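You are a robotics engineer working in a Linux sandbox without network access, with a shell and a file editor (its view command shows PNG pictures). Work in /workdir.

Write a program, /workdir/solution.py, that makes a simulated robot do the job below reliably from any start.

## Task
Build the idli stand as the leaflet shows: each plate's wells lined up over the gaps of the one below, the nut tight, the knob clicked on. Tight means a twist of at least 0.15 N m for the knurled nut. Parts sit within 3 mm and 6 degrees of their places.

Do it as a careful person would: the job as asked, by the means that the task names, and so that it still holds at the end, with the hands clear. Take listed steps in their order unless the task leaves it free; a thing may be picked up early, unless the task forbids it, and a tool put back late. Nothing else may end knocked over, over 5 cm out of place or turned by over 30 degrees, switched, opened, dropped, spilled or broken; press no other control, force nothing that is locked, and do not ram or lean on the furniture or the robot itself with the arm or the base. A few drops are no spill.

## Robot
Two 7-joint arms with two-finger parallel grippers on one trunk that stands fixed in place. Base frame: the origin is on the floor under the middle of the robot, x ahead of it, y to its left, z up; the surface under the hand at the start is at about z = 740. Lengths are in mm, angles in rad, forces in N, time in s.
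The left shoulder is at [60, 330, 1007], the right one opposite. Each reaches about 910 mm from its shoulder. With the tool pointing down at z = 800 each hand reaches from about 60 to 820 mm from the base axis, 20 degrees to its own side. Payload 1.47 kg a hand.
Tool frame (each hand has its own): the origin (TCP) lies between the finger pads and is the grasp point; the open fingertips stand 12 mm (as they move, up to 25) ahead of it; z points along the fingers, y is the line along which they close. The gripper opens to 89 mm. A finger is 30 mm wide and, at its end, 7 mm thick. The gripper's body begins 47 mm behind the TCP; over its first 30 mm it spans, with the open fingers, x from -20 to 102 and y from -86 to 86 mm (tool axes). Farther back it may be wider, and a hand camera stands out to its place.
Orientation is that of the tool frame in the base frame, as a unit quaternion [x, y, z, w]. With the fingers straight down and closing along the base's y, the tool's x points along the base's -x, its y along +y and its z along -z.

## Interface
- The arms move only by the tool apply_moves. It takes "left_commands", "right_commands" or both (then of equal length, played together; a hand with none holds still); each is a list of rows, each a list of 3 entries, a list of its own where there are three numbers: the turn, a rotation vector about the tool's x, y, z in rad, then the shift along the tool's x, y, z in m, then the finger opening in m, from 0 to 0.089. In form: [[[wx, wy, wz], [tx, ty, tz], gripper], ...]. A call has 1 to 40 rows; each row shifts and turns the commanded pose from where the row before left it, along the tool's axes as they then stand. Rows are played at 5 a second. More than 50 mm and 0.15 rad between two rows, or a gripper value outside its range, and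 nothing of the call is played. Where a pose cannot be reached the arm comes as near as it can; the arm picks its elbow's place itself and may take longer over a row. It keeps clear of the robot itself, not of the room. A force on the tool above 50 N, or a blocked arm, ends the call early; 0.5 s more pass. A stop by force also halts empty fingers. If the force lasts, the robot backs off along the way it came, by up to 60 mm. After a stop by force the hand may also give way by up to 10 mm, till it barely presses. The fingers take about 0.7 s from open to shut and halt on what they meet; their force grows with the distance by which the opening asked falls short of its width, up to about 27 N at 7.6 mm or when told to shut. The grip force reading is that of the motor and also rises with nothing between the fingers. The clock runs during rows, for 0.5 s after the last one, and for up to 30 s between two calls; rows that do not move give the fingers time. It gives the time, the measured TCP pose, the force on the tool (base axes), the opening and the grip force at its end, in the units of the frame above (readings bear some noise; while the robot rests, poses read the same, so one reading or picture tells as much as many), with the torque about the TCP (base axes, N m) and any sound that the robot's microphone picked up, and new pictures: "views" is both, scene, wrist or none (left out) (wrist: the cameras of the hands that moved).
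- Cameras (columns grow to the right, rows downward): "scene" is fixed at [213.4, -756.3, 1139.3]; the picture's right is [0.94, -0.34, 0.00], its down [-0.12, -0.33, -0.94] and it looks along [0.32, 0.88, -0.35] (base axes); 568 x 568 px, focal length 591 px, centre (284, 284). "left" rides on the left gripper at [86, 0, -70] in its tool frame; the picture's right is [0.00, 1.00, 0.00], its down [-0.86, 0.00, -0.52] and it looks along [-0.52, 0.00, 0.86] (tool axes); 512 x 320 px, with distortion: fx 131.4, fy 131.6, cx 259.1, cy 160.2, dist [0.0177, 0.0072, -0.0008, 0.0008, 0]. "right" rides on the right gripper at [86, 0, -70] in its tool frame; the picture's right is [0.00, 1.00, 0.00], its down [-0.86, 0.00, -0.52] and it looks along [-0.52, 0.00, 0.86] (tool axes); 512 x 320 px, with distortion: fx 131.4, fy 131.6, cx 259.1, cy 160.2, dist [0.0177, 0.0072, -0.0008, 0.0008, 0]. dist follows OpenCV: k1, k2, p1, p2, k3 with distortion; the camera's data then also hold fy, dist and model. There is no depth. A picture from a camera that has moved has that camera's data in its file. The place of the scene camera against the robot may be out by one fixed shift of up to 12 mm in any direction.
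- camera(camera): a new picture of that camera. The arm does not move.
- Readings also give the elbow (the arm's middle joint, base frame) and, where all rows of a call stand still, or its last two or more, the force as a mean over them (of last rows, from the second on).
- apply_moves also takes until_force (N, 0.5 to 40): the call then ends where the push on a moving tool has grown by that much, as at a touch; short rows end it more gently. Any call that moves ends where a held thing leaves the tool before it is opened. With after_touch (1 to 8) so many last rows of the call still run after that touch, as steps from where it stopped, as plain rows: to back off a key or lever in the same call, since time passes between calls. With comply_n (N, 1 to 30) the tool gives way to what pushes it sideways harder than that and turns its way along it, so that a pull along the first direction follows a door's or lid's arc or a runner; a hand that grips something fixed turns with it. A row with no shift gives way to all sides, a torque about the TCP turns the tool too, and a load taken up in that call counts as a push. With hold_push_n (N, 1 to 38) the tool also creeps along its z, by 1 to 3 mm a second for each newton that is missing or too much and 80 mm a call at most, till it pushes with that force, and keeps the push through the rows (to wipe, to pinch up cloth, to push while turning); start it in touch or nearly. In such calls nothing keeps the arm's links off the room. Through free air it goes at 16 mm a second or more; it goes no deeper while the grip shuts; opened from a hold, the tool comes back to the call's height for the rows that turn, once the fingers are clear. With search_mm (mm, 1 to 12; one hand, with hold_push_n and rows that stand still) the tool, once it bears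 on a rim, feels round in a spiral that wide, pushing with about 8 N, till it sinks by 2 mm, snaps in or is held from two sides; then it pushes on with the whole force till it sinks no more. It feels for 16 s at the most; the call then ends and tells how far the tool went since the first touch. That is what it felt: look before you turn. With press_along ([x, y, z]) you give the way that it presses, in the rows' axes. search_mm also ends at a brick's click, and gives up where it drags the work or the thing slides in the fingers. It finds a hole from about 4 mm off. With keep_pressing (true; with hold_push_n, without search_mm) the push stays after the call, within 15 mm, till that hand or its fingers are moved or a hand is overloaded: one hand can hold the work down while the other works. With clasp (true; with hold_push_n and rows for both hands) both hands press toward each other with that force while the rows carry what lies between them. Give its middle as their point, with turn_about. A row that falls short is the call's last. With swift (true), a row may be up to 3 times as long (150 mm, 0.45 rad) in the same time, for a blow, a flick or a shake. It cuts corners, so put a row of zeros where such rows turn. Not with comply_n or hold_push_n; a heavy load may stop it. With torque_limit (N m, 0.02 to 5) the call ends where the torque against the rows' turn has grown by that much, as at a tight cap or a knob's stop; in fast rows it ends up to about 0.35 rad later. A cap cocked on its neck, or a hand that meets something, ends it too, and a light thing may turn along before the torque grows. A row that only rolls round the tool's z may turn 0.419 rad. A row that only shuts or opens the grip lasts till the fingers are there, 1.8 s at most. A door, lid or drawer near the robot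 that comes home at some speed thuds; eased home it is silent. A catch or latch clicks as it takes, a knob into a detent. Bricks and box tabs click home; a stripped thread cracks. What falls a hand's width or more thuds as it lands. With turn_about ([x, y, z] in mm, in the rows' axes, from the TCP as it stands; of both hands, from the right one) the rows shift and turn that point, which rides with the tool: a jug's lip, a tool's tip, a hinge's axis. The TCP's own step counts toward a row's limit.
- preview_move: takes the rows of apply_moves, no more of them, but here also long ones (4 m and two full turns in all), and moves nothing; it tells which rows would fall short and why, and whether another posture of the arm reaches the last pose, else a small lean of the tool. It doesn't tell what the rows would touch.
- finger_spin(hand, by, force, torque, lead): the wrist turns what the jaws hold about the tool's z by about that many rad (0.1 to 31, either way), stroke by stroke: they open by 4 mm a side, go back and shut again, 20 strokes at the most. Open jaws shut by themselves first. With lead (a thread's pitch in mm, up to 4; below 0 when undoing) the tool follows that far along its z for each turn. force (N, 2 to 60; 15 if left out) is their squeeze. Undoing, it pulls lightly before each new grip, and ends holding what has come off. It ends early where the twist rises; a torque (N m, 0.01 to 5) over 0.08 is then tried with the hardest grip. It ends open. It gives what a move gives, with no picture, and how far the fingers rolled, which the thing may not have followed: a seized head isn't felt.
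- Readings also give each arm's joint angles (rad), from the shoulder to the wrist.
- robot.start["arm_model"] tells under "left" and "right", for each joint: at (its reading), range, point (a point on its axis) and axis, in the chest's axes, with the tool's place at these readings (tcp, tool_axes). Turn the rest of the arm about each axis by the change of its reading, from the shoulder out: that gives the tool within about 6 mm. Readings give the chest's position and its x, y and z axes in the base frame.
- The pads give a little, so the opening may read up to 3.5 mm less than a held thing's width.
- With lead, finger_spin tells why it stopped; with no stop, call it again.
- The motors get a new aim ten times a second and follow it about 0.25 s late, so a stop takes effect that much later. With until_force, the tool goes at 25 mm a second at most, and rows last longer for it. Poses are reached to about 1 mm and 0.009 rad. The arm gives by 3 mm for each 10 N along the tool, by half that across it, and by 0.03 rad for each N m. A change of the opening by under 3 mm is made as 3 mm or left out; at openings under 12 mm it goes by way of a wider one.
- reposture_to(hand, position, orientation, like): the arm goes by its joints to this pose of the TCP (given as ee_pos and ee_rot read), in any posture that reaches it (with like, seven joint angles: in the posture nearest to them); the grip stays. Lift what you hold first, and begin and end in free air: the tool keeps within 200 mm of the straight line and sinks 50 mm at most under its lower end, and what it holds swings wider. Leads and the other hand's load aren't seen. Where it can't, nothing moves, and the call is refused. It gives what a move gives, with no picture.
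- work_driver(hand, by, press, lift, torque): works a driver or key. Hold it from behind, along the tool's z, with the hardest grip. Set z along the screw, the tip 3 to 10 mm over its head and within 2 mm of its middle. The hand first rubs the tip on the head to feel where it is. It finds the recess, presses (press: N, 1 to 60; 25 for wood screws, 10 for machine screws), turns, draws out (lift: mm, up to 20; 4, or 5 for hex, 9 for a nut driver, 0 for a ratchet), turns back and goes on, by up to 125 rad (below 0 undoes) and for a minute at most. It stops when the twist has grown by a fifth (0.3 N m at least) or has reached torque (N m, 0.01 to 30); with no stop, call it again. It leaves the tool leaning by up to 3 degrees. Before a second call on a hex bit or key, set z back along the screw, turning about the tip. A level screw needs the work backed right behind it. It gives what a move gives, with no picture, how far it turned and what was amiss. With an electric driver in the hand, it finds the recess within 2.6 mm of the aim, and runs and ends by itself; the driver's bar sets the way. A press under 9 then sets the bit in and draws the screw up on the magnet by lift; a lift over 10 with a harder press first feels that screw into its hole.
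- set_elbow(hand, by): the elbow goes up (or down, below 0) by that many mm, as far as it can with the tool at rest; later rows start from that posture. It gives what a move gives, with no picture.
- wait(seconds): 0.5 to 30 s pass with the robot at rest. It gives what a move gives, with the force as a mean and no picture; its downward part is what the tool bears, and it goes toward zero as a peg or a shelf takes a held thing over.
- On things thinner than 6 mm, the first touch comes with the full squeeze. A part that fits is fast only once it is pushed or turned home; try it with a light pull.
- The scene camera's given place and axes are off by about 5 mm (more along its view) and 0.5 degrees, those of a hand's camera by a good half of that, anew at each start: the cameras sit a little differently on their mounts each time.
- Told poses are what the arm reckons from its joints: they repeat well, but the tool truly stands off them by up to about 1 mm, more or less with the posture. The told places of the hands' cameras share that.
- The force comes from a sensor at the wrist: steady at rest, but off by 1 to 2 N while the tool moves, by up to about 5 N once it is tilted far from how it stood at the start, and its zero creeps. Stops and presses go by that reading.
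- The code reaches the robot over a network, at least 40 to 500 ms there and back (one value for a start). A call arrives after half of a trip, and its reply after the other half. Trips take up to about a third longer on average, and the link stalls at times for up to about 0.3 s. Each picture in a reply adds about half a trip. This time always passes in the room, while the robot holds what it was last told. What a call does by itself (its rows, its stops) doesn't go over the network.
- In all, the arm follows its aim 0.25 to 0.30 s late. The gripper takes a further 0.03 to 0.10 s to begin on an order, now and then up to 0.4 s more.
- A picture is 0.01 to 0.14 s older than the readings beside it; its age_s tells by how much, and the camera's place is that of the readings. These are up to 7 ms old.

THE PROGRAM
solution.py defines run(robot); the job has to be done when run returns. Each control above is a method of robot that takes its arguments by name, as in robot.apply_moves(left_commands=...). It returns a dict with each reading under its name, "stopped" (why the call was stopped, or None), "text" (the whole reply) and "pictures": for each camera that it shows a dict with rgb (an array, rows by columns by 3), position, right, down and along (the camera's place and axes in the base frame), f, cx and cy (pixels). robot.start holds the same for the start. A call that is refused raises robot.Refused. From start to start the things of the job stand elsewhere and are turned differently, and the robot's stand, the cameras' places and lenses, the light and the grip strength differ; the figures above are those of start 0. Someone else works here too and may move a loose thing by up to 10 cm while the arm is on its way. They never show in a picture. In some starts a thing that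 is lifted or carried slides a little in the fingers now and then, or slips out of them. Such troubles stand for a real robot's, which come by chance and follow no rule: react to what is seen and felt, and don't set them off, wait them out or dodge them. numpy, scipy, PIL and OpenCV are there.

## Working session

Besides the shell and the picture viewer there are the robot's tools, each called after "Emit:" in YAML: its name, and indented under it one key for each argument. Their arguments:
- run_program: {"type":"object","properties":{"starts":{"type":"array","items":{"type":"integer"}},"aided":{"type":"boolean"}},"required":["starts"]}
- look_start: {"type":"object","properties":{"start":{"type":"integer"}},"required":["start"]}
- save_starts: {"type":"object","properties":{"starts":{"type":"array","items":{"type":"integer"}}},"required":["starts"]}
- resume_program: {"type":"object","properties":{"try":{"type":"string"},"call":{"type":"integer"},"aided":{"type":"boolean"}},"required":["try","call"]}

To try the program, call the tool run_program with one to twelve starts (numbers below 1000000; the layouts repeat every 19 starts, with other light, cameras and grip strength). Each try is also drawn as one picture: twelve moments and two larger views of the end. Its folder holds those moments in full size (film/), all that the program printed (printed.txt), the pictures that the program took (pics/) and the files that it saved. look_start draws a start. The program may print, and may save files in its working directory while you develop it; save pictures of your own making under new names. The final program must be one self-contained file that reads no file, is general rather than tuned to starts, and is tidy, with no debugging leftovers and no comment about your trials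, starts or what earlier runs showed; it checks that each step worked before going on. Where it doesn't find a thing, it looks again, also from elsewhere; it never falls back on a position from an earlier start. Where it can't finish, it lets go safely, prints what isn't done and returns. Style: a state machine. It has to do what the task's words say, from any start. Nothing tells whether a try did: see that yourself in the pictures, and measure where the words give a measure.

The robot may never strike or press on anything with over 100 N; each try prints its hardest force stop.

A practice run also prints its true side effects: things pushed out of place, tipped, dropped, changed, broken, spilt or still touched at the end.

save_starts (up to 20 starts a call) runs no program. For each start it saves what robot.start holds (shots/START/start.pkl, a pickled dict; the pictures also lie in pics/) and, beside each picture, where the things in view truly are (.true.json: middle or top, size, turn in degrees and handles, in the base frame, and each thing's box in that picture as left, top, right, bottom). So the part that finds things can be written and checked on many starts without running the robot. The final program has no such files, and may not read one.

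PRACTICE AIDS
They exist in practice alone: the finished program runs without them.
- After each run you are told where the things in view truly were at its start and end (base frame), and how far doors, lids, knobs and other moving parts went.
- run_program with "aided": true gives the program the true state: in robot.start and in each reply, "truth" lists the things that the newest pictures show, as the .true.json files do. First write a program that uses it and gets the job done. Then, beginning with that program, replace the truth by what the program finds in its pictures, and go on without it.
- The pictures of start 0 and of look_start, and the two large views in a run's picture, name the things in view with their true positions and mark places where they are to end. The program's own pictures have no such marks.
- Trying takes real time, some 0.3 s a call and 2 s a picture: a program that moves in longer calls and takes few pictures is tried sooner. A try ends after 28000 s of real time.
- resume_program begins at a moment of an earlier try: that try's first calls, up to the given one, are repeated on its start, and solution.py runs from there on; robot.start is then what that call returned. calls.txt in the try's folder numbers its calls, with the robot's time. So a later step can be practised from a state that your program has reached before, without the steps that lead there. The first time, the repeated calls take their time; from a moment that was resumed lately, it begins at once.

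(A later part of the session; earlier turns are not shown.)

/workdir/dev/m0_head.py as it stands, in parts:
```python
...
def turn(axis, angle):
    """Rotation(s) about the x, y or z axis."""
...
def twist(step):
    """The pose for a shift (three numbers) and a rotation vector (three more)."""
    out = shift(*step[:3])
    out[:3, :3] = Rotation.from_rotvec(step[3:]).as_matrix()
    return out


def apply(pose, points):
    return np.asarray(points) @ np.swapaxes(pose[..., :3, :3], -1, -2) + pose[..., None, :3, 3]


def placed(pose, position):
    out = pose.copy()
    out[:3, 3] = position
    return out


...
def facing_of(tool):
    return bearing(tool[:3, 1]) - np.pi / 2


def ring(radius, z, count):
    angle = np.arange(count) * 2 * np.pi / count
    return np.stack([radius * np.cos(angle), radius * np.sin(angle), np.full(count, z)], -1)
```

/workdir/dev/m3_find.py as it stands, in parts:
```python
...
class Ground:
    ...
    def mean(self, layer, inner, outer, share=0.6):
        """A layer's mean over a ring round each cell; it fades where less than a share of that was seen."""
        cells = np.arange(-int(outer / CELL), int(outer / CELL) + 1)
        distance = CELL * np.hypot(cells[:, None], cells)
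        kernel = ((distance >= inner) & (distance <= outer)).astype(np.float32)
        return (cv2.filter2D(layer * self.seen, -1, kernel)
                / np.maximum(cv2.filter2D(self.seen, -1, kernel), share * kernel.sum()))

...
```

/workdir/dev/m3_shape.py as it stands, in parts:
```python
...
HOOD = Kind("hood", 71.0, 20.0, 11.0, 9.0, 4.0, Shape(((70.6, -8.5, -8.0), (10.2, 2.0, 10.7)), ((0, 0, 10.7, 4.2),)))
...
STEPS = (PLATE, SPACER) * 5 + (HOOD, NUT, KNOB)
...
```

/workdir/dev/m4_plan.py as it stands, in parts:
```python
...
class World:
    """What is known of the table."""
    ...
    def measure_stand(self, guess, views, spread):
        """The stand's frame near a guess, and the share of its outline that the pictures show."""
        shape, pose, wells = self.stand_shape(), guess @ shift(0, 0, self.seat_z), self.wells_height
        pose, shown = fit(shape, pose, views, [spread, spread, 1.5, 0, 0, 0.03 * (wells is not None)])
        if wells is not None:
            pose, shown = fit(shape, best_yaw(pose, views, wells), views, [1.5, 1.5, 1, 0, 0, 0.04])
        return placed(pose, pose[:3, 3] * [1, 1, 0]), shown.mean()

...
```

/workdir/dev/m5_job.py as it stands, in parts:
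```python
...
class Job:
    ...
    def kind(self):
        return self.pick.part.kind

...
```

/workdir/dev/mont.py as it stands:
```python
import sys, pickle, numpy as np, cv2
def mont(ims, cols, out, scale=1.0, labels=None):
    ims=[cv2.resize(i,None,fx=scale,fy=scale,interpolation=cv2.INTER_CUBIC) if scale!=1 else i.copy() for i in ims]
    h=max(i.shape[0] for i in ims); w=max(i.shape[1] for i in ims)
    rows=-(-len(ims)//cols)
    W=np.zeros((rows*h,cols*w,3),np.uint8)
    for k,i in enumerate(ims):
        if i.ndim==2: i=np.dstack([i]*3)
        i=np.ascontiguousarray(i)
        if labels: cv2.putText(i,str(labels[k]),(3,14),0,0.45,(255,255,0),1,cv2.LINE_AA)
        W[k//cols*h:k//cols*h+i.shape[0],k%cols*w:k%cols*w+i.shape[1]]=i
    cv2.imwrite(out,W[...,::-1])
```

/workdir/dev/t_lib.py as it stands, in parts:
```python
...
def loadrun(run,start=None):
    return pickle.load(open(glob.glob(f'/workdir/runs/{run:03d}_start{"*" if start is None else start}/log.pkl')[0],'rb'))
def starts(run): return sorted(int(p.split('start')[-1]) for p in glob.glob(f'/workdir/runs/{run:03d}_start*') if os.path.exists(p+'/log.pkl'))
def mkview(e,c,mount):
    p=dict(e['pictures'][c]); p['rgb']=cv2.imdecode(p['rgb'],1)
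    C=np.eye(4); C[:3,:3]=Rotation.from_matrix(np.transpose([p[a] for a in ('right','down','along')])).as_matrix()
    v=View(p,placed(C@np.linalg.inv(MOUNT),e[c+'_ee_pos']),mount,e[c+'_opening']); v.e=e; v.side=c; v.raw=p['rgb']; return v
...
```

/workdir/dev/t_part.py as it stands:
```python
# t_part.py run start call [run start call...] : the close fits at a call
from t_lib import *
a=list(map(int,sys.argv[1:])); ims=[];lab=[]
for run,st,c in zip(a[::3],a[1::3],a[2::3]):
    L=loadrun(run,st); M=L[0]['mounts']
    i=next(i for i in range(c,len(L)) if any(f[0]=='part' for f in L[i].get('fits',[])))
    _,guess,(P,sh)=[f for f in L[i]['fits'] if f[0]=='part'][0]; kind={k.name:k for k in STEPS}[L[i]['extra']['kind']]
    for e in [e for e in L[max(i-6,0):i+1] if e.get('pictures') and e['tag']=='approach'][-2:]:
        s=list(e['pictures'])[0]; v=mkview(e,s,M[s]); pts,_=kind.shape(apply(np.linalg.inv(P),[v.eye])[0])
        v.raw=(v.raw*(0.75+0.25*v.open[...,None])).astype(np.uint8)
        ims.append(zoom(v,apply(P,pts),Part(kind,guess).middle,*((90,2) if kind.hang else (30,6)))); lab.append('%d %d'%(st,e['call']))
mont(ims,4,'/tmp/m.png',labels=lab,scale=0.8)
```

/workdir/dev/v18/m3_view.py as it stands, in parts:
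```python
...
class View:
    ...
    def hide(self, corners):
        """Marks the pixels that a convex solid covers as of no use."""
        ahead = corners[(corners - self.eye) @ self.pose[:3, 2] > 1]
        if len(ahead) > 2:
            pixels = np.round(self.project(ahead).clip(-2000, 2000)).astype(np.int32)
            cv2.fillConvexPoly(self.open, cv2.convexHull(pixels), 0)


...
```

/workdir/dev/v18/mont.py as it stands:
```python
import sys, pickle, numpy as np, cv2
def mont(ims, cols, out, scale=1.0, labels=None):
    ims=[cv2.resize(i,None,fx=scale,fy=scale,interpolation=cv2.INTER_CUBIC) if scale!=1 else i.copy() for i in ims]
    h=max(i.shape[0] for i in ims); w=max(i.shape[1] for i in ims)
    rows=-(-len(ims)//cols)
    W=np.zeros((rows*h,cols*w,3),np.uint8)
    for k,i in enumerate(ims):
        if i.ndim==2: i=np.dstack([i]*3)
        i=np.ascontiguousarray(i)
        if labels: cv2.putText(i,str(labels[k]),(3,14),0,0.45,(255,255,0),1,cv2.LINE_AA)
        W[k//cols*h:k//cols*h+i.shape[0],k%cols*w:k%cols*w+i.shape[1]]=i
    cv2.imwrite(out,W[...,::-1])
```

```bash
cd /workdir/dev; grep "survey" ../runs/020_start94/trace.txt | cut -c1-250; grep -v "stand \[\|feel" ../runs/020_start92/trace.txt | awk '/^\[9 t.* c397 /{p=1} p&&n++<14' | cut -c1-130; python3 t_part.py 20 92 397 20 92 406 20 94 345; cp /tmp/m.png /tmp/m1.png; cat > t_rod2.py <<'EOF'
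# rod estimates of the carry looks against where the part went on
from t_lib import *
run=int(sys.argv[1]); R={}
for st in starts(run):
    L=loadrun(run,st); M=L[0]['mounts']
    for i,e in enumerate(L):
        f=[f for f in e.get('fits',[]) if f[0]=='stand']
        if e['tag']!='carry' or not f: continue
        j=next((j for j in range(i,len(L)) if L[j]['tag']=='seat'),None)
        if j is None or any(x['tag'] not in('thread',) for x in L[i+1:j]): continue
        k=next(k for k in range(j,len(L)) if L[k]['tag']!='seat')-1
        c=list(e['pictures'])[0]; kind={k.name:k for k in STEPS}[e['extra']['kind']]
        if 'hold' not in L[k] or L[k][c+'_opening']<12: continue
        T=lambda x:placed(twist(np.r_[0,0,0,Rotation.from_quat(x[c+'_ee_rot']).as_rotvec()]),x[c+'_ee_pos'])
        on=(T(L[j])@L[j]['hold'])[:2,3]; F=turn('z',facing_of(T(L[j])))[:2,:2]
        w=World(); w.stack=list(STEPS[:e['extra']['step']]); w.nut_tight=len(w.stack)>11
        V=[mkview(x,c,M[c]) for x in L[i-1:i+1]]
        for v in V:
            o=[ring(kind.radius+1.5,z,24) for z in (-kind.hang*(kind is HOOD),kind.length)]; v.hide(apply(v.tool@L[j]['hold'],np.vstack(o+[ring(kind.radius-12,-kind.hang,24)])))
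        guess=f[0][1]; n=sum(x['kw'].get('until_force')==2.2 for x in L[i:j])
        r=R.setdefault('disc' if kind.hang else 'small',[])
        r.append(np.r_[(on-f[0][2][0][:2,3])@F,(on-w.measure_stand(guess,V[1:],3)[0][:2,3])@F,(on-guess[:2,3])@F,n])
for k,r in R.items():
    r=np.array(r); print(k,len(r),'both/second/prior (along,across) mean',r.mean(0),'std',r.std(0),'max',np.abs(r).max(0),np.bincount(r[:,-1].astype(int)))
EOF
python3 t_rod2.py 20
```

```text
[0 t26 c15 cpu7] survey [488.6   3.9] p(393,189) p(547,274) p(341,423) p(391,-169) h(544,-255) p(391,-341) s(575,148) s(572,405) s(535,150) s(532,-130) s(547,-367) n(593,-130) k(591,-380)
[6 t496 c211 cpu5] survey [489.    2.1] p(341,424) p(497,226) h(544,-255) s(572,407) n(593,-130) n(593,-388) n(545,-370)
[9 t753 c329 cpu5] survey [488.2   2.3] h(545,-255) s(547,-367) n(593,-130) k(592,-379) k(856,-422)
!! survey: the right arm fell short
[9 t826 c366 cpu3] survey [488.8   2.8] h(544,-255) s(547,-367) n(593,-130) k(594,-385)
[9 t959 c397 cpu1] approach 
[9 t959 c397 cpu1] choose spacer left [381.9 432.8 752.5] cost 0.90 
     part [382.9 432.3 745.4] tilt 23 [61. 54.]
[9 t973 c403 cpu0] approach 
[9 t973 c403 cpu0] choose spacer left [383.4 429.9 751.4] cost 1.07 
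     part [383.6 432.4 748.4] tilt 18 [60. 57.]
     part [383.5 431.5 749.8] tilt 23 [56. 67. 55.]
[9 t992 c412 cpu0] approach 
     held [ 0.   0.  -1.5] 0.0 deg [56.]
[9 t1001 c417 cpu0] grasp open 18.3
     held [-0.  -0.  -0.3] 0.0 deg [57.]
[9 t1011 c420 cpu1] carry 
[9 t1089 c467 cpu0] thread [522.9 107.  945.4] 
     held [-0.   0.  -0.2] 0.0 deg [57.]
disc 69 both/second/prior (along,across) mean [ 0.06 -0.01  0.11 -0.01  1.2   0.17  1.42] std [0.79 0.41 0.9  0.41 1.35 1.5  0.89] max [2.14 1.4  1.86 1.3  4.73 3.51 6.  ] [ 0 50 14  3  0  1  1]
small 74 both/second/prior (along,across) mean [ 0.79 -0.03  1.04 -0.    1.7  -0.1   1.65] std [0.77 0.37 0.88 0.4  1.02 0.99 1.2 ] max [2.99 0.85 3.54 1.07 3.99 2.63 9.  ] [ 0 48 12 11  2  0  0  0  0  1]
```

View /tmp/m1.png

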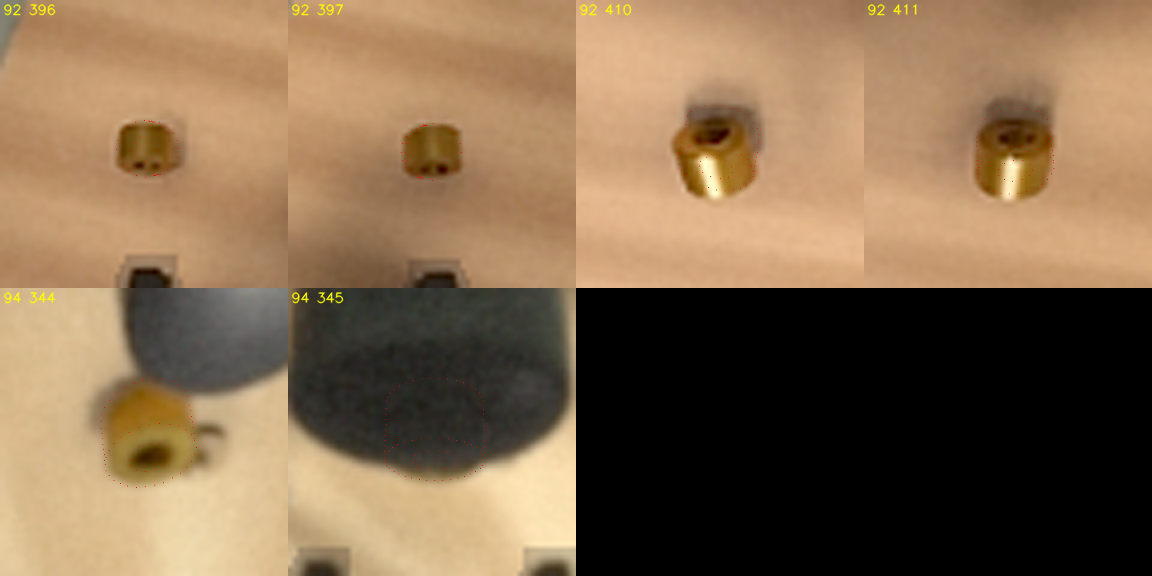

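```bash
cd /workdir/dev; wc -l m*.py d_*.py; cat build.sh; cat m0_head.py
```

```text
   138 m0_head.py
   116 m1_arm.py
   133 m2_hand.py
   182 m3_find.py
   100 m3_fit.py
   110 m3_shape.py
    64 m3_view.py
   434 m4_plan.py
   469 m5_job.py
     4 m6_run.py
    12 mont.py
     3 d_cam.py
    67 d_job1.py
    66 d_job2.py
    19 d_job3.py
    47 d_job4.py
    13 d_job5.py
    17 d_job6.py
    23 d_log.py
     2 d_model.py
    65 d_run.py
    20 d_util.py
  2104 total
#!/bin/bash
# build.sh dev | final
cd /workdir/dev; M="m0_head.py m1_arm.py m3_view.py m3_fit.py m3_shape.py m3_find.py m2_hand.py m4_plan.py m5_job.py"
if [ "$1" = final ]; then cat $M m6_run.py > ../solution.py; else cat $M d_log.py ${2:-d_run.py} > ../solution.py; fi; python3 -m py_compile ../solution.py
"""Builds the idli stand: five plates and spacers in turn, the hood, the nut and the knob.

The hand cameras survey the table, then measure each part and the rod from close by.  A part
is taken with the fingers leaning, so that the rod passes the palm as the part goes down it.

Lengths are in mm and angles in rad.  A pose is a 4 x 4 matrix in the base frame.  The frame
of a part has its z along the bore and its origin at the lower mouth of the bore.
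"""
from copy import copy
from dataclasses import dataclass, field, replace
from enum import Enum, auto
from functools import partial
from itertools import combinations, product

import cv2
import numpy as np
from scipy import ndimage
from scipy.spatial.transform import Rotation

DEG = np.pi / 180
UP = np.array([0.0, 0.0, 1.0])
SIDES = {"left": 1, "right": -1}

TABLE_Z = 740.0
BOARD_Z = TABLE_Z + 9
BOSS_Z = TABLE_Z + 26
ROD_TOP = TABLE_Z + 184
ROD_RADIUS = 3.9
FOOT_RADIUS = 58.0
LEAFLET_WIDTH, LEAFLET_HEIGHT, LEAFLET_LEAN = 420.0, 265.0, 33 * DEG


class Trouble(Exception):
    """A step did not work."""


# ------------------------------------------------------------------------------------ poses

def turn(axis, angle):
    """Rotation(s) about the x, y or z axis."""
    angle = np.asarray(angle, float)
    i, j = {"x": (1, 2), "y": (2, 0), "z": (0, 1)}[axis]
    out = np.tile(np.eye(4), angle.shape + (1, 1))
    out[..., i, i] = out[..., j, j] = np.cos(angle)
    out[..., j, i] = np.sin(angle)
    out[..., i, j] = -np.sin(angle)
    return out


def shift(x, y, z):
    out = np.eye(4)
    out[:3, 3] = x, y, z
    return out


def twist(step):
    """The pose for a shift (three numbers) and a rotation vector (three more)."""
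    out = shift(*step[:3])
    out[:3, :3] = Rotation.from_rotvec(step[3:]).as_matrix()
    return out


def apply(pose, points):
    return np.asarray(points) @ np.swapaxes(pose[..., :3, :3], -1, -2) + pose[..., None, :3, 3]


def placed(pose, position):
    out = pose.copy()
    out[:3, 3] = position
    return out


def moved(pose, offset):
    return placed(pose, pose[:3, 3] + offset)


def unit(vectors):
    return vectors / np.maximum(np.linalg.norm(vectors, axis=-1, keepdims=True), 1e-9)


def heading(angle):
    return np.array([np.cos(angle), np.sin(angle), 0.0])


def bearing(vector):
    return np.arctan2(vector[1], vector[0])


def wrap(angle, period=2 * np.pi):
    return (angle + period / 2) % period - period / 2


def tilt_of(pose):
    return np.arccos(np.clip(pose[2, 2], -1, 1))


def swing(start, end):
    """The least rotation that takes one direction into another."""
    axis = np.cross(start, end)
    return twist(np.r_[0, 0, 0, unit(axis) * np.arctan2(np.linalg.norm(axis), np.dot(start, end))])


def levelled(pose):
    return placed(swing(pose[:3, 2], UP) @ pose, pose[:3, 3])


def yaw_of(pose):
    return bearing(levelled(pose)[:3, 0])


def apart(one, other):
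    """The distance and the angle between two poses."""
    change = np.linalg.inv(one) @ other
    return np.linalg.norm(change[:3, 3]), Rotation.from_matrix(change[:3, :3]).magnitude()


def blend(start, end, count):
    """So many even steps from one pose to another, the first pose left out."""
    share = np.arange(1, count + 1)[:, None] / count
    spin = Rotation.from_matrix(start[:3, :3].T @ end[:3, :3]).as_rotvec()
    out = np.tile(np.eye(4), (count, 1, 1))
    out[:, :3, :3] = start[:3, :3] @ Rotation.from_rotvec(share * spin).as_matrix()
    out[:, :3, 3] = start[:3, 3] + share * (end[:3, 3] - start[:3, 3])
    return out


def hand_pose(facing, lean):
    """Fingers down, the camera behind them, their tips swung forward by lean."""
    return turn("z", facing) @ turn("y", np.pi - lean)


def facing_of(tool):
    return bearing(tool[:3, 1]) - np.pi / 2


def ring(radius, z, count):
    angle = np.arange(count) * 2 * np.pi / count
    return np.stack([radius * np.cos(angle), radius * np.sin(angle), np.full(count, z)], -1)
```

```bash
cd /workdir/dev; cat m4_plan.py
```

```text
# ------------------------------------------------------------------------------------- world

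class World:
    """What is known of the table."""

    def __init__(self):
        self.parts = []             # the loose ones
        self.stack = []             # the kinds that are on the rod
        self.spots = []             # flat places that discs have left
        self.stand = None           # its frame at z = 0, turned as the top plate is
        self.leaflet = self.ground = None
        self.front_x = np.inf       # nothing lay nearer to the table's front edge
        self.nut_tight = False

    @property
    def seat_z(self):
        return BOSS_Z + sum(kind.length for kind in self.stack)

    def rest_z(self, kind):
        """Where the next part comes to rest on the rod."""
        return {NUT: THREAD_START_Z, KNOB: KNOB_REST_Z}.get(kind, self.seat_z)

    def stand_shape(self):
        """The rod and what lies on it from the top disc up, with the origin at seat_z."""
        shape, z = Shape(), 0.0
        for kind in reversed(self.stack):
            z -= kind.length
            loose = kind is KNOB or kind is NUT and not self.nut_tight
            shape += kind.shape.raised(self.rest_z(kind) - self.seat_z if loose else z)
            if kind.hang:
                break
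        if KNOB not in self.stack:
            shape += Shape(((ROD_RADIUS, 0.0, ROD_TOP - 2 - self.seat_z),))
        return shape if self.stack else shape + FOOT.raised(-BOSS_Z)

    @property
    def wells_height(self):
        """The top plate's height above seat_z, or None where no plate shows."""
        if self.stack and HOOD not in self.stack:
            return -PLATE.length - SPACER.length * (self.stack[-1] is SPACER)
        return None

    def measure_stand(self, guess, views, spread):
        """The stand's frame near a guess, and the share of its outline that the pictures show."""
        shape, pose, wells = self.stand_shape(), guess @ shift(0, 0, self.seat_z), self.wells_height
        pose, shown = fit(shape, pose, views, [spread, spread, 1.5, 0, 0, 0.03 * (wells is not None)])
        if wells is not None:
            pose, shown = fit(shape, best_yaw(pose, views, wells), views, [1.5, 1.5, 1, 0, 0, 0.04])
        return placed(pose, pose[:3, 3] * [1, 1, 0]), shown.mean()

    def find_stand(self, views):
        """The stand's frame in pictures from above, or None."""
        heights = [BOSS_Z + sum(kind.length for kind in self.stack[:i]) - 8 * (top is HOOD)
                   for i, top in enumerate(self.stack) if top.hang]
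        z, radius = (heights[-1], PLATE.radius) if heights else (TABLE_Z + 4, FOOT_RADIUS)
        places = [place for place in Ground(views, z).discs(radius) if self.clearance(place[None], 40, []) > 0]
        if self.stand is not None:
            places.insert(0, self.stand[:3, 3] + z * UP)
        rod = Shape(((ROD_RADIUS, self.seat_z, ROD_TOP - 2),)).raised(-ROD_TOP)
        best = 0.3, None
        for place in places[:9]:
            close = near_views(views, place)
            stand, shown = self.measure_stand(shift(*place[:2], 0), close, 3)
            if HOOD not in self.stack:
                shown = min(shown, 0.15 + support(rod, stand @ shift(0, 0, ROD_TOP), close).mean())
            best = max(best, (shown, stand), key=lambda found: found[0])
        return best[1]

    def update(self, views):
        """Takes in pictures from above."""
        leaflet = find_leaflet(views)
        self.leaflet = self.leaflet if leaflet is None else leaflet
        self.stand = self.find_stand(views)
        if self.leaflet is not None:
            sheet = [(up * np.tan(LEAFLET_LEAN) - 6, along * (LEAFLET_WIDTH + 20), up)
                     for up in np.linspace(-3, LEAFLET_HEIGHT, 8) for along in np.linspace(-0.5, 0.5, 8)]
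            for view in views:
                view.hide(apply(self.leaflet, sheet))
        if self.stand is not None:
            radius, top = (PLATE.radius + 4, self.seat_z - 8) if self.stack else (FOOT_RADIUS + 6, TABLE_Z + 10)
            for view in views:
                view.hide(apply(self.stand, np.vstack([ring(radius, z, 24) for z in (TABLE_Z, top)])))
                view.hide(apply(self.stand, np.vstack([ring(16, z, 8) for z in np.linspace(top, ROD_TOP, 6)])))
        self.ground = Ground(views, BOARD_Z + 8)
        before, self.parts = self.parts, find_parts(self.ground, views, STEPS[len(self.stack):])
        for part in self.parts:
            for old in before:
                if old.kind is part.kind and np.linalg.norm((old.middle - part.middle)[:2]) < 15:
                    part.blocked, part.doubt = old.blocked, max(part.doubt, old.doubt)
        if not before:
            self.front_x = min((part.middle[0] for part in self.parts if part.kind.hang), default=MAP_X[0])

    def way_out(self, part):
        """The level shift that takes a part out from under or over the stack."""
        out = (part.middle - self.stand[:3, 3]) * [1, 1, 0]
        return unit(out) * max(part.kind.radius + PLATE.radius + 6 - np.linalg.norm(out), 0)

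    def stand_pillars(self):
        if self.stand is None:
            return [(550, 100, 300, ROD_TOP + 20)]
        x, y = self.stand[:2, 3]
        disc_z = self.seat_z - sum(kind.length for kind in self.stack[-1:]) + 1
        top = (KNOB.radius, ROD_TOP + 20) if KNOB in self.stack else (ROD_RADIUS + 1, ROD_TOP)
        if self.stack and self.stack[-1].hang:
            return [(x, y, PLATE.radius + 1, disc_z), (x, y, 10, self.seat_z), (x, y, *top)]
        return [(x, y, PLATE.radius + 1, disc_z - 9), (x, y, 12, self.seat_z), (x, y, *top)]

    def pillars(self, but=None):
        return [pillar for part in self.parts if part is not but for pillar in part.pillars()]

    def clearance(self, points, radii, pillars):
        """The least gap between balls and the leaflet or the pillars, for each set of balls."""
        gap = np.full(points.shape[:-1], 100.0)
        for x, y, radius, top in pillars:
            gap = np.minimum(gap, np.maximum(np.hypot(points[..., 0] - x, points[..., 1] - y) - radius,
                                             points[..., 2] - top))
        if self.leaflet is not None:
            back, along, up = np.moveaxis(apply(np.linalg.inv(self.leaflet), points), -1, 0)
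            gap = np.minimum(gap, np.maximum.reduce([
                up * np.sin(LEAFLET_LEAN) - back * np.cos(LEAFLET_LEAN),
                np.abs(along) - LEAFLET_WIDTH / 2 - 10, up - LEAFLET_HEIGHT]) - 4)
        return (gap - radii).min(-1, initial=100)


# ---------------------------------------------------------------------------------- planning

TRAVEL_Z = 1030.0
PLAY = 14.0                 # how much wider than a part the fingers open
LIFT = 55.0                 # how high a part is carried, so that a fall is short
FACINGS = np.arange(24) * 15 * DEG
LYING = 60 * DEG
TOO_COSTLY = 3.0


def crowding(gap, wanted):
    """0 with the wanted gap to spare, 1 at a touch."""
    return np.clip(1 - gap / wanted, 0, 3) ** 2


def fingers(kind, lean, depth, lift):
    """The tool in a part's frame, with the far corner of the fingertips so deep beyond its axis."""
    tip_rise = 2 * FINGER_HALF_WIDTH * abs(np.sin(lean))
    rise = np.clip(depth * np.tan(lean), -tip_rise, tip_rise)
    return (shift(depth, 0, kind.grip_z + 0.75 + lift + rise) @ hand_pose(0, lean)
            @ shift(FINGER_HALF_WIDTH, 0, -finger_reach(kind.width)))


def grasps(part, for_rod):
    """Ways to take a part: its frame, the tool in that frame, and a cost."""
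    kind, tilt = part.kind, tilt_of(part.pose)
    styles = [(37, 23, 0, 0.0)]
    if tilt > 30 * DEG:
        styles += [(lean, depth, 2.5, 0.2 + abs(lean - 37) / 80)
                   for lean in (30, 37, 45, 53) + (() if for_rod else (70, 90)) for depth in (kind.radius - 2, 15)]
    elif not for_rod:
        styles += [(0, 15, 0, 0.1), (-37, 1, 0, 0.0), (-50, 1, 0, 0.1), (-58, 1, 0, 0.3)]
    elif not kind.hang:
        styles += [(37, 23, 2, 0.1)]
    poses = [part.pose]
    if tilt > LYING and kind in (SPACER, NUT):
        poses.append(part.pose @ about_middle(kind, turn("x", np.pi)))
    for pose in poses:
        downhill = bearing(-pose[2, :3])
        for facing in FACINGS[:1] if tilt > LYING else FACINGS:
            for lean, depth, lift, cost in styles:
                tool = fingers(kind, lean * DEG, depth, lift)
                if kind is PLATE:
                    yield pose, turn("z", facing) @ tool, cost
                else:
                    yield pose @ turn("z", downhill + facing), tool, cost


def sideways(tool):
    return unit(tool[:3, 1] * [1, 1, 0])


def entry_above(pose, shoulder):
    """The pose at travelling height from which the hand comes down."""
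    out = (pose[:3, 3] - shoulder) * [1, 1, 0]
    return placed(pose, shoulder * [1, 1, 0] + TRAVEL_Z * UP + out * np.clip(600 / np.linalg.norm(out), 0.75, 1))


def looks_before(grasp, skew):
    """The poses from which a part is looked at on the way down to it; skew sets the first two aside.

    Where the camera is over the fingers, the hand also stands back, to see past them."""
    back = -100 * grasp[:3, 2] * [1, 1, 0] * (grasp[2, 0] > 0)
    return [moved(grasp, (skew + across) * sideways(grasp) + back + 80 * UP) for across in (40, -40)] + [
        moved(grasp, 30 * UP)]


def between(keys, counts):
    """So many even steps from each pose or point to the next."""
    return np.concatenate([blend(a, b, count) if np.ndim(a) == 2 else np.linspace(a, b, count + 1)[1:]
                           for a, b, count in zip(keys, keys[1:], counts)])


@dataclass
class Goal:
    """Where a part is to be put: on the rod, or with its lowest point on a flat spot."""
    kind: Kind
    position: np.ndarray
    yaws: np.ndarray
    on_rod: bool

    def frames(self, frame):
        """The poses in which a part, taken in this one, may end."""
        rest = frame if tilt_of(frame) > LYING and not self.on_rod else levelled(frame)
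        height = 0.0 if self.on_rod else rest[2, 3] - Part(self.kind, rest).lowest
        return [placed(turn("z", yaw - yaw_of(rest)) @ rest, self.position + height * UP) for yaw in self.yaws]

    def way_down(self, tool, coming_from):
        """The poses that lead to the tool's last one; over the rod, the first two are looks at it."""
        if not self.on_rod:
            return [moved(tool, height * UP) for height in (LIFT, 35, 20, 0)]
        top = moved(tool, (ROD_TOP - self.position[2]) * UP)
        eyes = 62 * UP + 15 * heading(facing_of(tool)) if self.kind.hang else 28 * UP
        aside = sideways(tool) * np.copysign(60, sideways(tool) @ (coming_from - self.position))
        return [moved(top, eyes + aside), moved(top, eyes), top, tool]


@dataclass
class Pick:
    """A plan to take a part."""
    arm: Arm
    part: Part
    hold: np.ndarray        # the part's frame in the tool's axes
    grasp: np.ndarray
    skew: float
    postures: tuple         # at the start and at the end of the way down
    goal: Goal
    cost: float


@dataclass
class Carry:
    """A plan to bring a held part to a goal."""
    cost: float
    keys: list
    way_down: list


class Planner:
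    """Chooses grasps, postures and paths that stay in reach and clear of things."""

    def __init__(self, world, arms):
        self.world, self.arms = world, arms
        self.columns = [(*arm.model.shoulder[:2], 70, arm.model.shoulder[2] + 60) for arm in arms]

    def room(self, poses, balls, pillars):
        """The least gap between things and balls that ride on the tool, for each path."""
        return self.world.clearance(apply(np.array(poses), balls[:, :3]), balls[:, 3], pillars + self.columns).min(-1)

    def floor_cost(self, tool, balls):
        points = apply(tool, balls[:, :3])
        under = points[:, 2] - balls[:, 3] - self.world.ground.at(self.world.ground.floor, points)
        return crowding(under, np.where(balls[:, 3] < 10, 2, 10)).max()

    def efforts(self, arm, starts, paths):
        """What it costs an arm to follow tool paths from postures, and the postures in which it ends."""
        track, miss = arm.model.follow(np.array(starts), np.array(paths))
        strain, links = arm.model.strain(track), arm.model.link_balls(track)
        gap = np.minimum(self.world.clearance(links, 65, self.world.stand_pillars()), links[..., 2].min(-1) - 830)
        costs = strain.max(1) + 0.3 * strain.mean(1) + crowding(gap.min(1), 25)
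        return np.where((miss < 0.004) & (costs < 1.4), costs, np.inf), track[:, -1]

    def postures(self, arm, path):
        """The ways for an arm to follow a path: (cost, first posture, last posture)."""
        ends = arm.model.postures(path[-1], 3)
        if not ends:
            return []
        keys = [path[-1], *path[::-1]]
        back = between(keys, [int(apart(a, b)[0] / 90) + 1 for a, b in zip(keys, keys[1:])])
        return [way for way in zip(*self.efforts(arm, ends, [back] * len(ends)), ends) if way[0] < np.inf]

    def placings(self, arm, part, frame, hold, goal, known):
        """The tool poses in which a held part can end at a goal: (pose, cost of crowding, ways down)."""
        found = []
        for end in goal.frames(frame):
            tool = end @ np.linalg.inv(hold)
            key = (arm.side, *np.rint(tool[:3, :3] * 50).flat, *np.rint(tool[:3, 3]))
            if key not in known:
                path, balls = goal.way_down(tool, goal.position)[1:], gripper_balls(part.kind.width + PLAY / 2)
                cost = (self.floor_cost(tool, balls) + crowding(self.room(path, balls, self.world.pillars(but=part)), 8)
                        + crowding(self.room(path, balls, self.world.stand_pillars()), 2 if goal.on_rod else 15))
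                known[key] = cost, self.postures(arm, path) if cost < 1 else []
            if known[key][1]:
                found.append((tool, *known[key]))
        return found

    def hazard(self, part, points):
        """How bad a fall from each of some points would be: high, on to other things or by the table's edge."""
        world = self.world
        below = (points * [1, 1, 0] + TABLE_Z * UP)[..., None, :]
        gap = world.clearance(below, part.kind.radius, world.pillars(but=part) + world.stand_pillars())
        brink = world.front_x + 70 * (not part.kind.hang) - points[..., 0]
        return (0.3 + np.clip(1 - gap / 30, 0, 2) + np.clip(brink / 30, 0, 3)) * (points[..., 2] - TABLE_Z) / 100

    def tracks(self, part, start, goal):
        """The safest level lines for a part's middle: (risk, bend, end).  For the rod they end beside the stand."""
        stand, near = np.append(self.world.stand[:2, 3], start[2]), part.kind.radius + PLATE.radius + 12
        ends = [np.append(goal.position[:2], start[2])]
        if goal.on_rod:
            ends = stand + np.vstack([ring(near + more, 0, 16) for more in (6, 50, 95)])
        found = []
        for end in ends:
            aside, high = unit(np.cross(UP, end - start)), (ROD_TOP + 50 - start[2]) * UP
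            onward = [end + high, stand + high] if goal.on_rod else [end, end]
            lines = np.array([between([start, start, (start + end) / 2 + bend * aside, end, *onward], [1, 6, 6, 2, 6])
                              for bend in (0, 60, -60, 130, -130, 210, -210)])
            lengths = np.linalg.norm(np.diff(lines, axis=1), axis=2)
            risks = (self.hazard(part, (lines[:, 1:] + lines[:, :-1]) / 2) * lengths).sum(1) / 1500
            passing = np.linalg.norm(lines[:, :13] - stand, axis=2).min(1)
            risks[passing < min(near, np.linalg.norm(start - stand) - 2)] = np.inf
            found += [(risks[i], lines[i, 6], end) for i in np.argsort(risks)[:1 if goal.on_rod else 4]]
        return sorted((track for track in found if track[0] < np.inf), key=lambda track: track[0])[:12]

    def carry(self, arm, q, part, tool, hold, goal, known):
        """The best way to a goal for a part that is held in this posture and pose, or None."""
        kind, pillars = part.kind, self.world.pillars(but=part) + self.world.stand_pillars()
        middle = hold @ shift(0, 0, kind.length / 2)
        rim = apply(hold, ring(kind.radius - 10, (kind.length - kind.hang) / 2, 16))
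        balls = np.vstack([gripper_balls(kind.width), np.column_stack([rim, np.full(16, 18 if kind is KNOB else 12)])])
        placings = sorted(self.placings(arm, part, tool @ hold, hold, goal, known), key=lambda placing: (
            placing[1] + min(cost + 0.15 * np.abs(first - q).max() for cost, first, _ in placing[2])))[:8]
        for higher in (0, 45):
            start, plans = moved(tool @ middle, higher * UP), []
            for (risk, bend, foot), (last, cost, _) in product(self.tracks(part, start[:3, 3], goal), placings):
                way, end = goal.way_down(last, foot), last @ middle
                frames = [start, placed(blend(start, end, 2)[0], bend), placed(end, foot),
                          placed(end, np.append(foot[:2], (way[0] @ middle)[2, 3]))]
                keys = list(frames @ np.linalg.inv(middle))
                plans.append(Carry(risk + cost + 0.05 * apart(tool, last)[1] + apart(keys[-1], way[0])[0] / 600, keys, way))
            if not plans:
                continue
            paths = np.array([between([tool, *plan.keys, *plan.way_down], [1, 5, 5, 3, 3, 1, 1, 2]) for plan in plans])
            spare = min(12, max(self.room([tool], balls, pillars), 1))
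            costs = (np.array([plan.cost for plan in plans]) + self.efforts(arm, [q] * len(paths), paths)[0]
                     + 2 * crowding(self.room(paths[:, 1:17], balls, pillars), spare))
            if costs.min() < TOO_COSTLY - 1:
                return replace(plans[costs.argmin()], cost=costs.min())
        return None

    def grasp_cost(self, part, grasp, skew):
        """What a grasp costs for coming near the table or the things round the part."""
        balls, loose = gripper_balls(part.kind.width + PLAY), self.world.pillars(but=part)
        cost = sum(0.7 * (np.cos(facing_of(grasp) - facing) ** 2 > 0.7) for facing in part.blocked)
        if not part.kind.hang and 0 < tilt_of(part.pose) < 30 * DEG:
            loose.append((*(part.middle - 14 * unit(part.pose[:3, 2] * [1, 1, 0]))[:2], 7, part.lowest + 9))
        path = looks_before(grasp, skew) + [grasp]
        return (cost + self.floor_cost(grasp, balls) + crowding(self.room(path, balls, loose), 5)
                + crowding(self.room(path, balls, self.world.stand_pillars()), 20))

    def picks(self, arm, part, goal, known):
        """The better ways for this arm to take a part, each with a guess at the cost of placing it."""
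        found, bound = [], TOO_COSTLY
        for frame, tool, style in grasps(part, goal.on_rod):
            grasp, hold = frame @ tool, np.linalg.inv(tool)
            cost, skew = min((style + self.grasp_cost(part, grasp, skew) + abs(skew) / 400, skew) for skew in (0, 40, -40))
            if cost > bound:
                continue
            looks = looks_before(grasp, skew)
            for effort, *postures in self.postures(arm, [entry_above(looks[0], arm.model.shoulder), *looks, grasp]):
                guess = min((crowded + more + 0.15 * np.abs(first - postures[1]).max()
                             for _, crowded, ways in self.placings(arm, part, frame, hold, goal, known)
                             for more, first, _ in ways), default=np.inf)
                if cost + effort + guess < bound:
                    found.append((guess, Pick(arm, part, hold, grasp, skew, postures, goal, cost + effort)))
                    bound = min(bound, cost + effort + guess + 0.5)
        return found

    def rod_goal(self, kind):
        world = self.world
        yaws = FACINGS
        if kind is PLATE and world.stack:
            yaws = yaw_of(world.stand) + (np.arange(3) + 0.5) * WELL_PITCH
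        return Goal(kind, world.stand[:3, 3] + world.rest_z(kind) * UP, yaws, True)

    def spot_goals(self, part):
        """The free spots, those nearest to the robot's middle first."""
        spots = [spot for spot in self.world.spots if self.world.clearance(
            spot[None], part.kind.radius + 2 if part.kind.hang else 40,
            [(x, y, radius, np.inf) for x, y, radius, _ in self.world.pillars(but=part) + self.world.stand_pillars()]) > -6]
        return [Goal(part.kind, spot, FACINGS, False) for spot in sorted(spots, key=lambda spot: np.hypot(*spot[:2]))]

    def best_pick(self, parts, goal, busy):
        """The best way for either arm to take one of these parts to a goal, or None."""
        known, guesses, best = {}, [], (np.inf, None)
        for part in parts:
            risk = min((track[0] for track in self.tracks(part, part.middle + LIFT * UP, goal)), default=1.0)
            for arm in self.arms:
                if np.linalg.norm(part.middle - arm.model.shoulder) < 950:
                    dislike = part.doubt + 0.1 * (arm is not busy) + 0.3 * tilt_of(part.pose)
                    guesses += [(pick.cost + guess + risk + dislike, dislike, pick)
                                for guess, pick in self.picks(arm, part, goal, known)]
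        for n, (guess, dislike, pick) in enumerate(sorted(guesses, key=lambda entry: entry[0])[:30]):
            if guess > best[0] or n > 5 and guess > best[0] - 0.3:
                break
            lifted = moved(pick.grasp, self.world.way_out(pick.part) + LIFT * UP)
            carry = self.carry(pick.arm, pick.postures[1], pick.part, lifted, pick.hold, goal, known)
            if carry and pick.cost + carry.cost + dislike < best[0]:
                best = pick.cost + carry.cost + dislike, replace(pick, cost=pick.cost + carry.cost)
        return best[1]

    def choose(self, kind, busy):
        """How to go on with a part of this kind: straight to the rod, or first to a handier spot."""
        parts = [part for part in self.world.parts if part.kind is kind]
        rod = self.rod_goal(kind)
        best = self.best_pick(parts, rod, busy)
        if best and best.cost < 1.9:
            return best
        for part in parts:
            for goal in self.spot_goals(part):
                if np.linalg.norm(goal.position - part.middle) < 30 and tilt_of(part.pose) < LYING:
                    continue
                first = self.best_pick([part], goal, busy)
                if first and (not best or first.cost + 0.5 < best.cost):
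                    return first
        return best

    def routes(self, arm, q):
        """Lists of postures that lead an empty hand to one in free air, the roomiest first."""
        model, start = arm.model, arm.joints
        pillars, middle, rated = self.world.pillars() + self.world.stand_pillars(), (start + q) / 2, []
        for via in (middle, middle - [0, 0.25, 0, 0, 0, 0, 0], middle - [0, 0.5, 0, 0.3, 0, 0, 0],
                    np.array([middle[0], -0.4, middle[2], 1.9, 0, 1.5, middle[6]])):
            line = np.vstack([np.linspace(start, via, 14), np.linspace(via, q, 14)])
            tool = model.frames(line)[1]
            gap = min(self.room(tool, gripper_balls(arm.opening), pillars), tool[:, 2, 3].min() - 870,
                      self.world.clearance(model.link_balls(line), 65, pillars).min())
            rated.append((min(gap, 25), [q] if via is middle else [via, q]))
        return [route for gap, route in sorted(rated, key=lambda pair: -pair[0]) if gap > 0]
```

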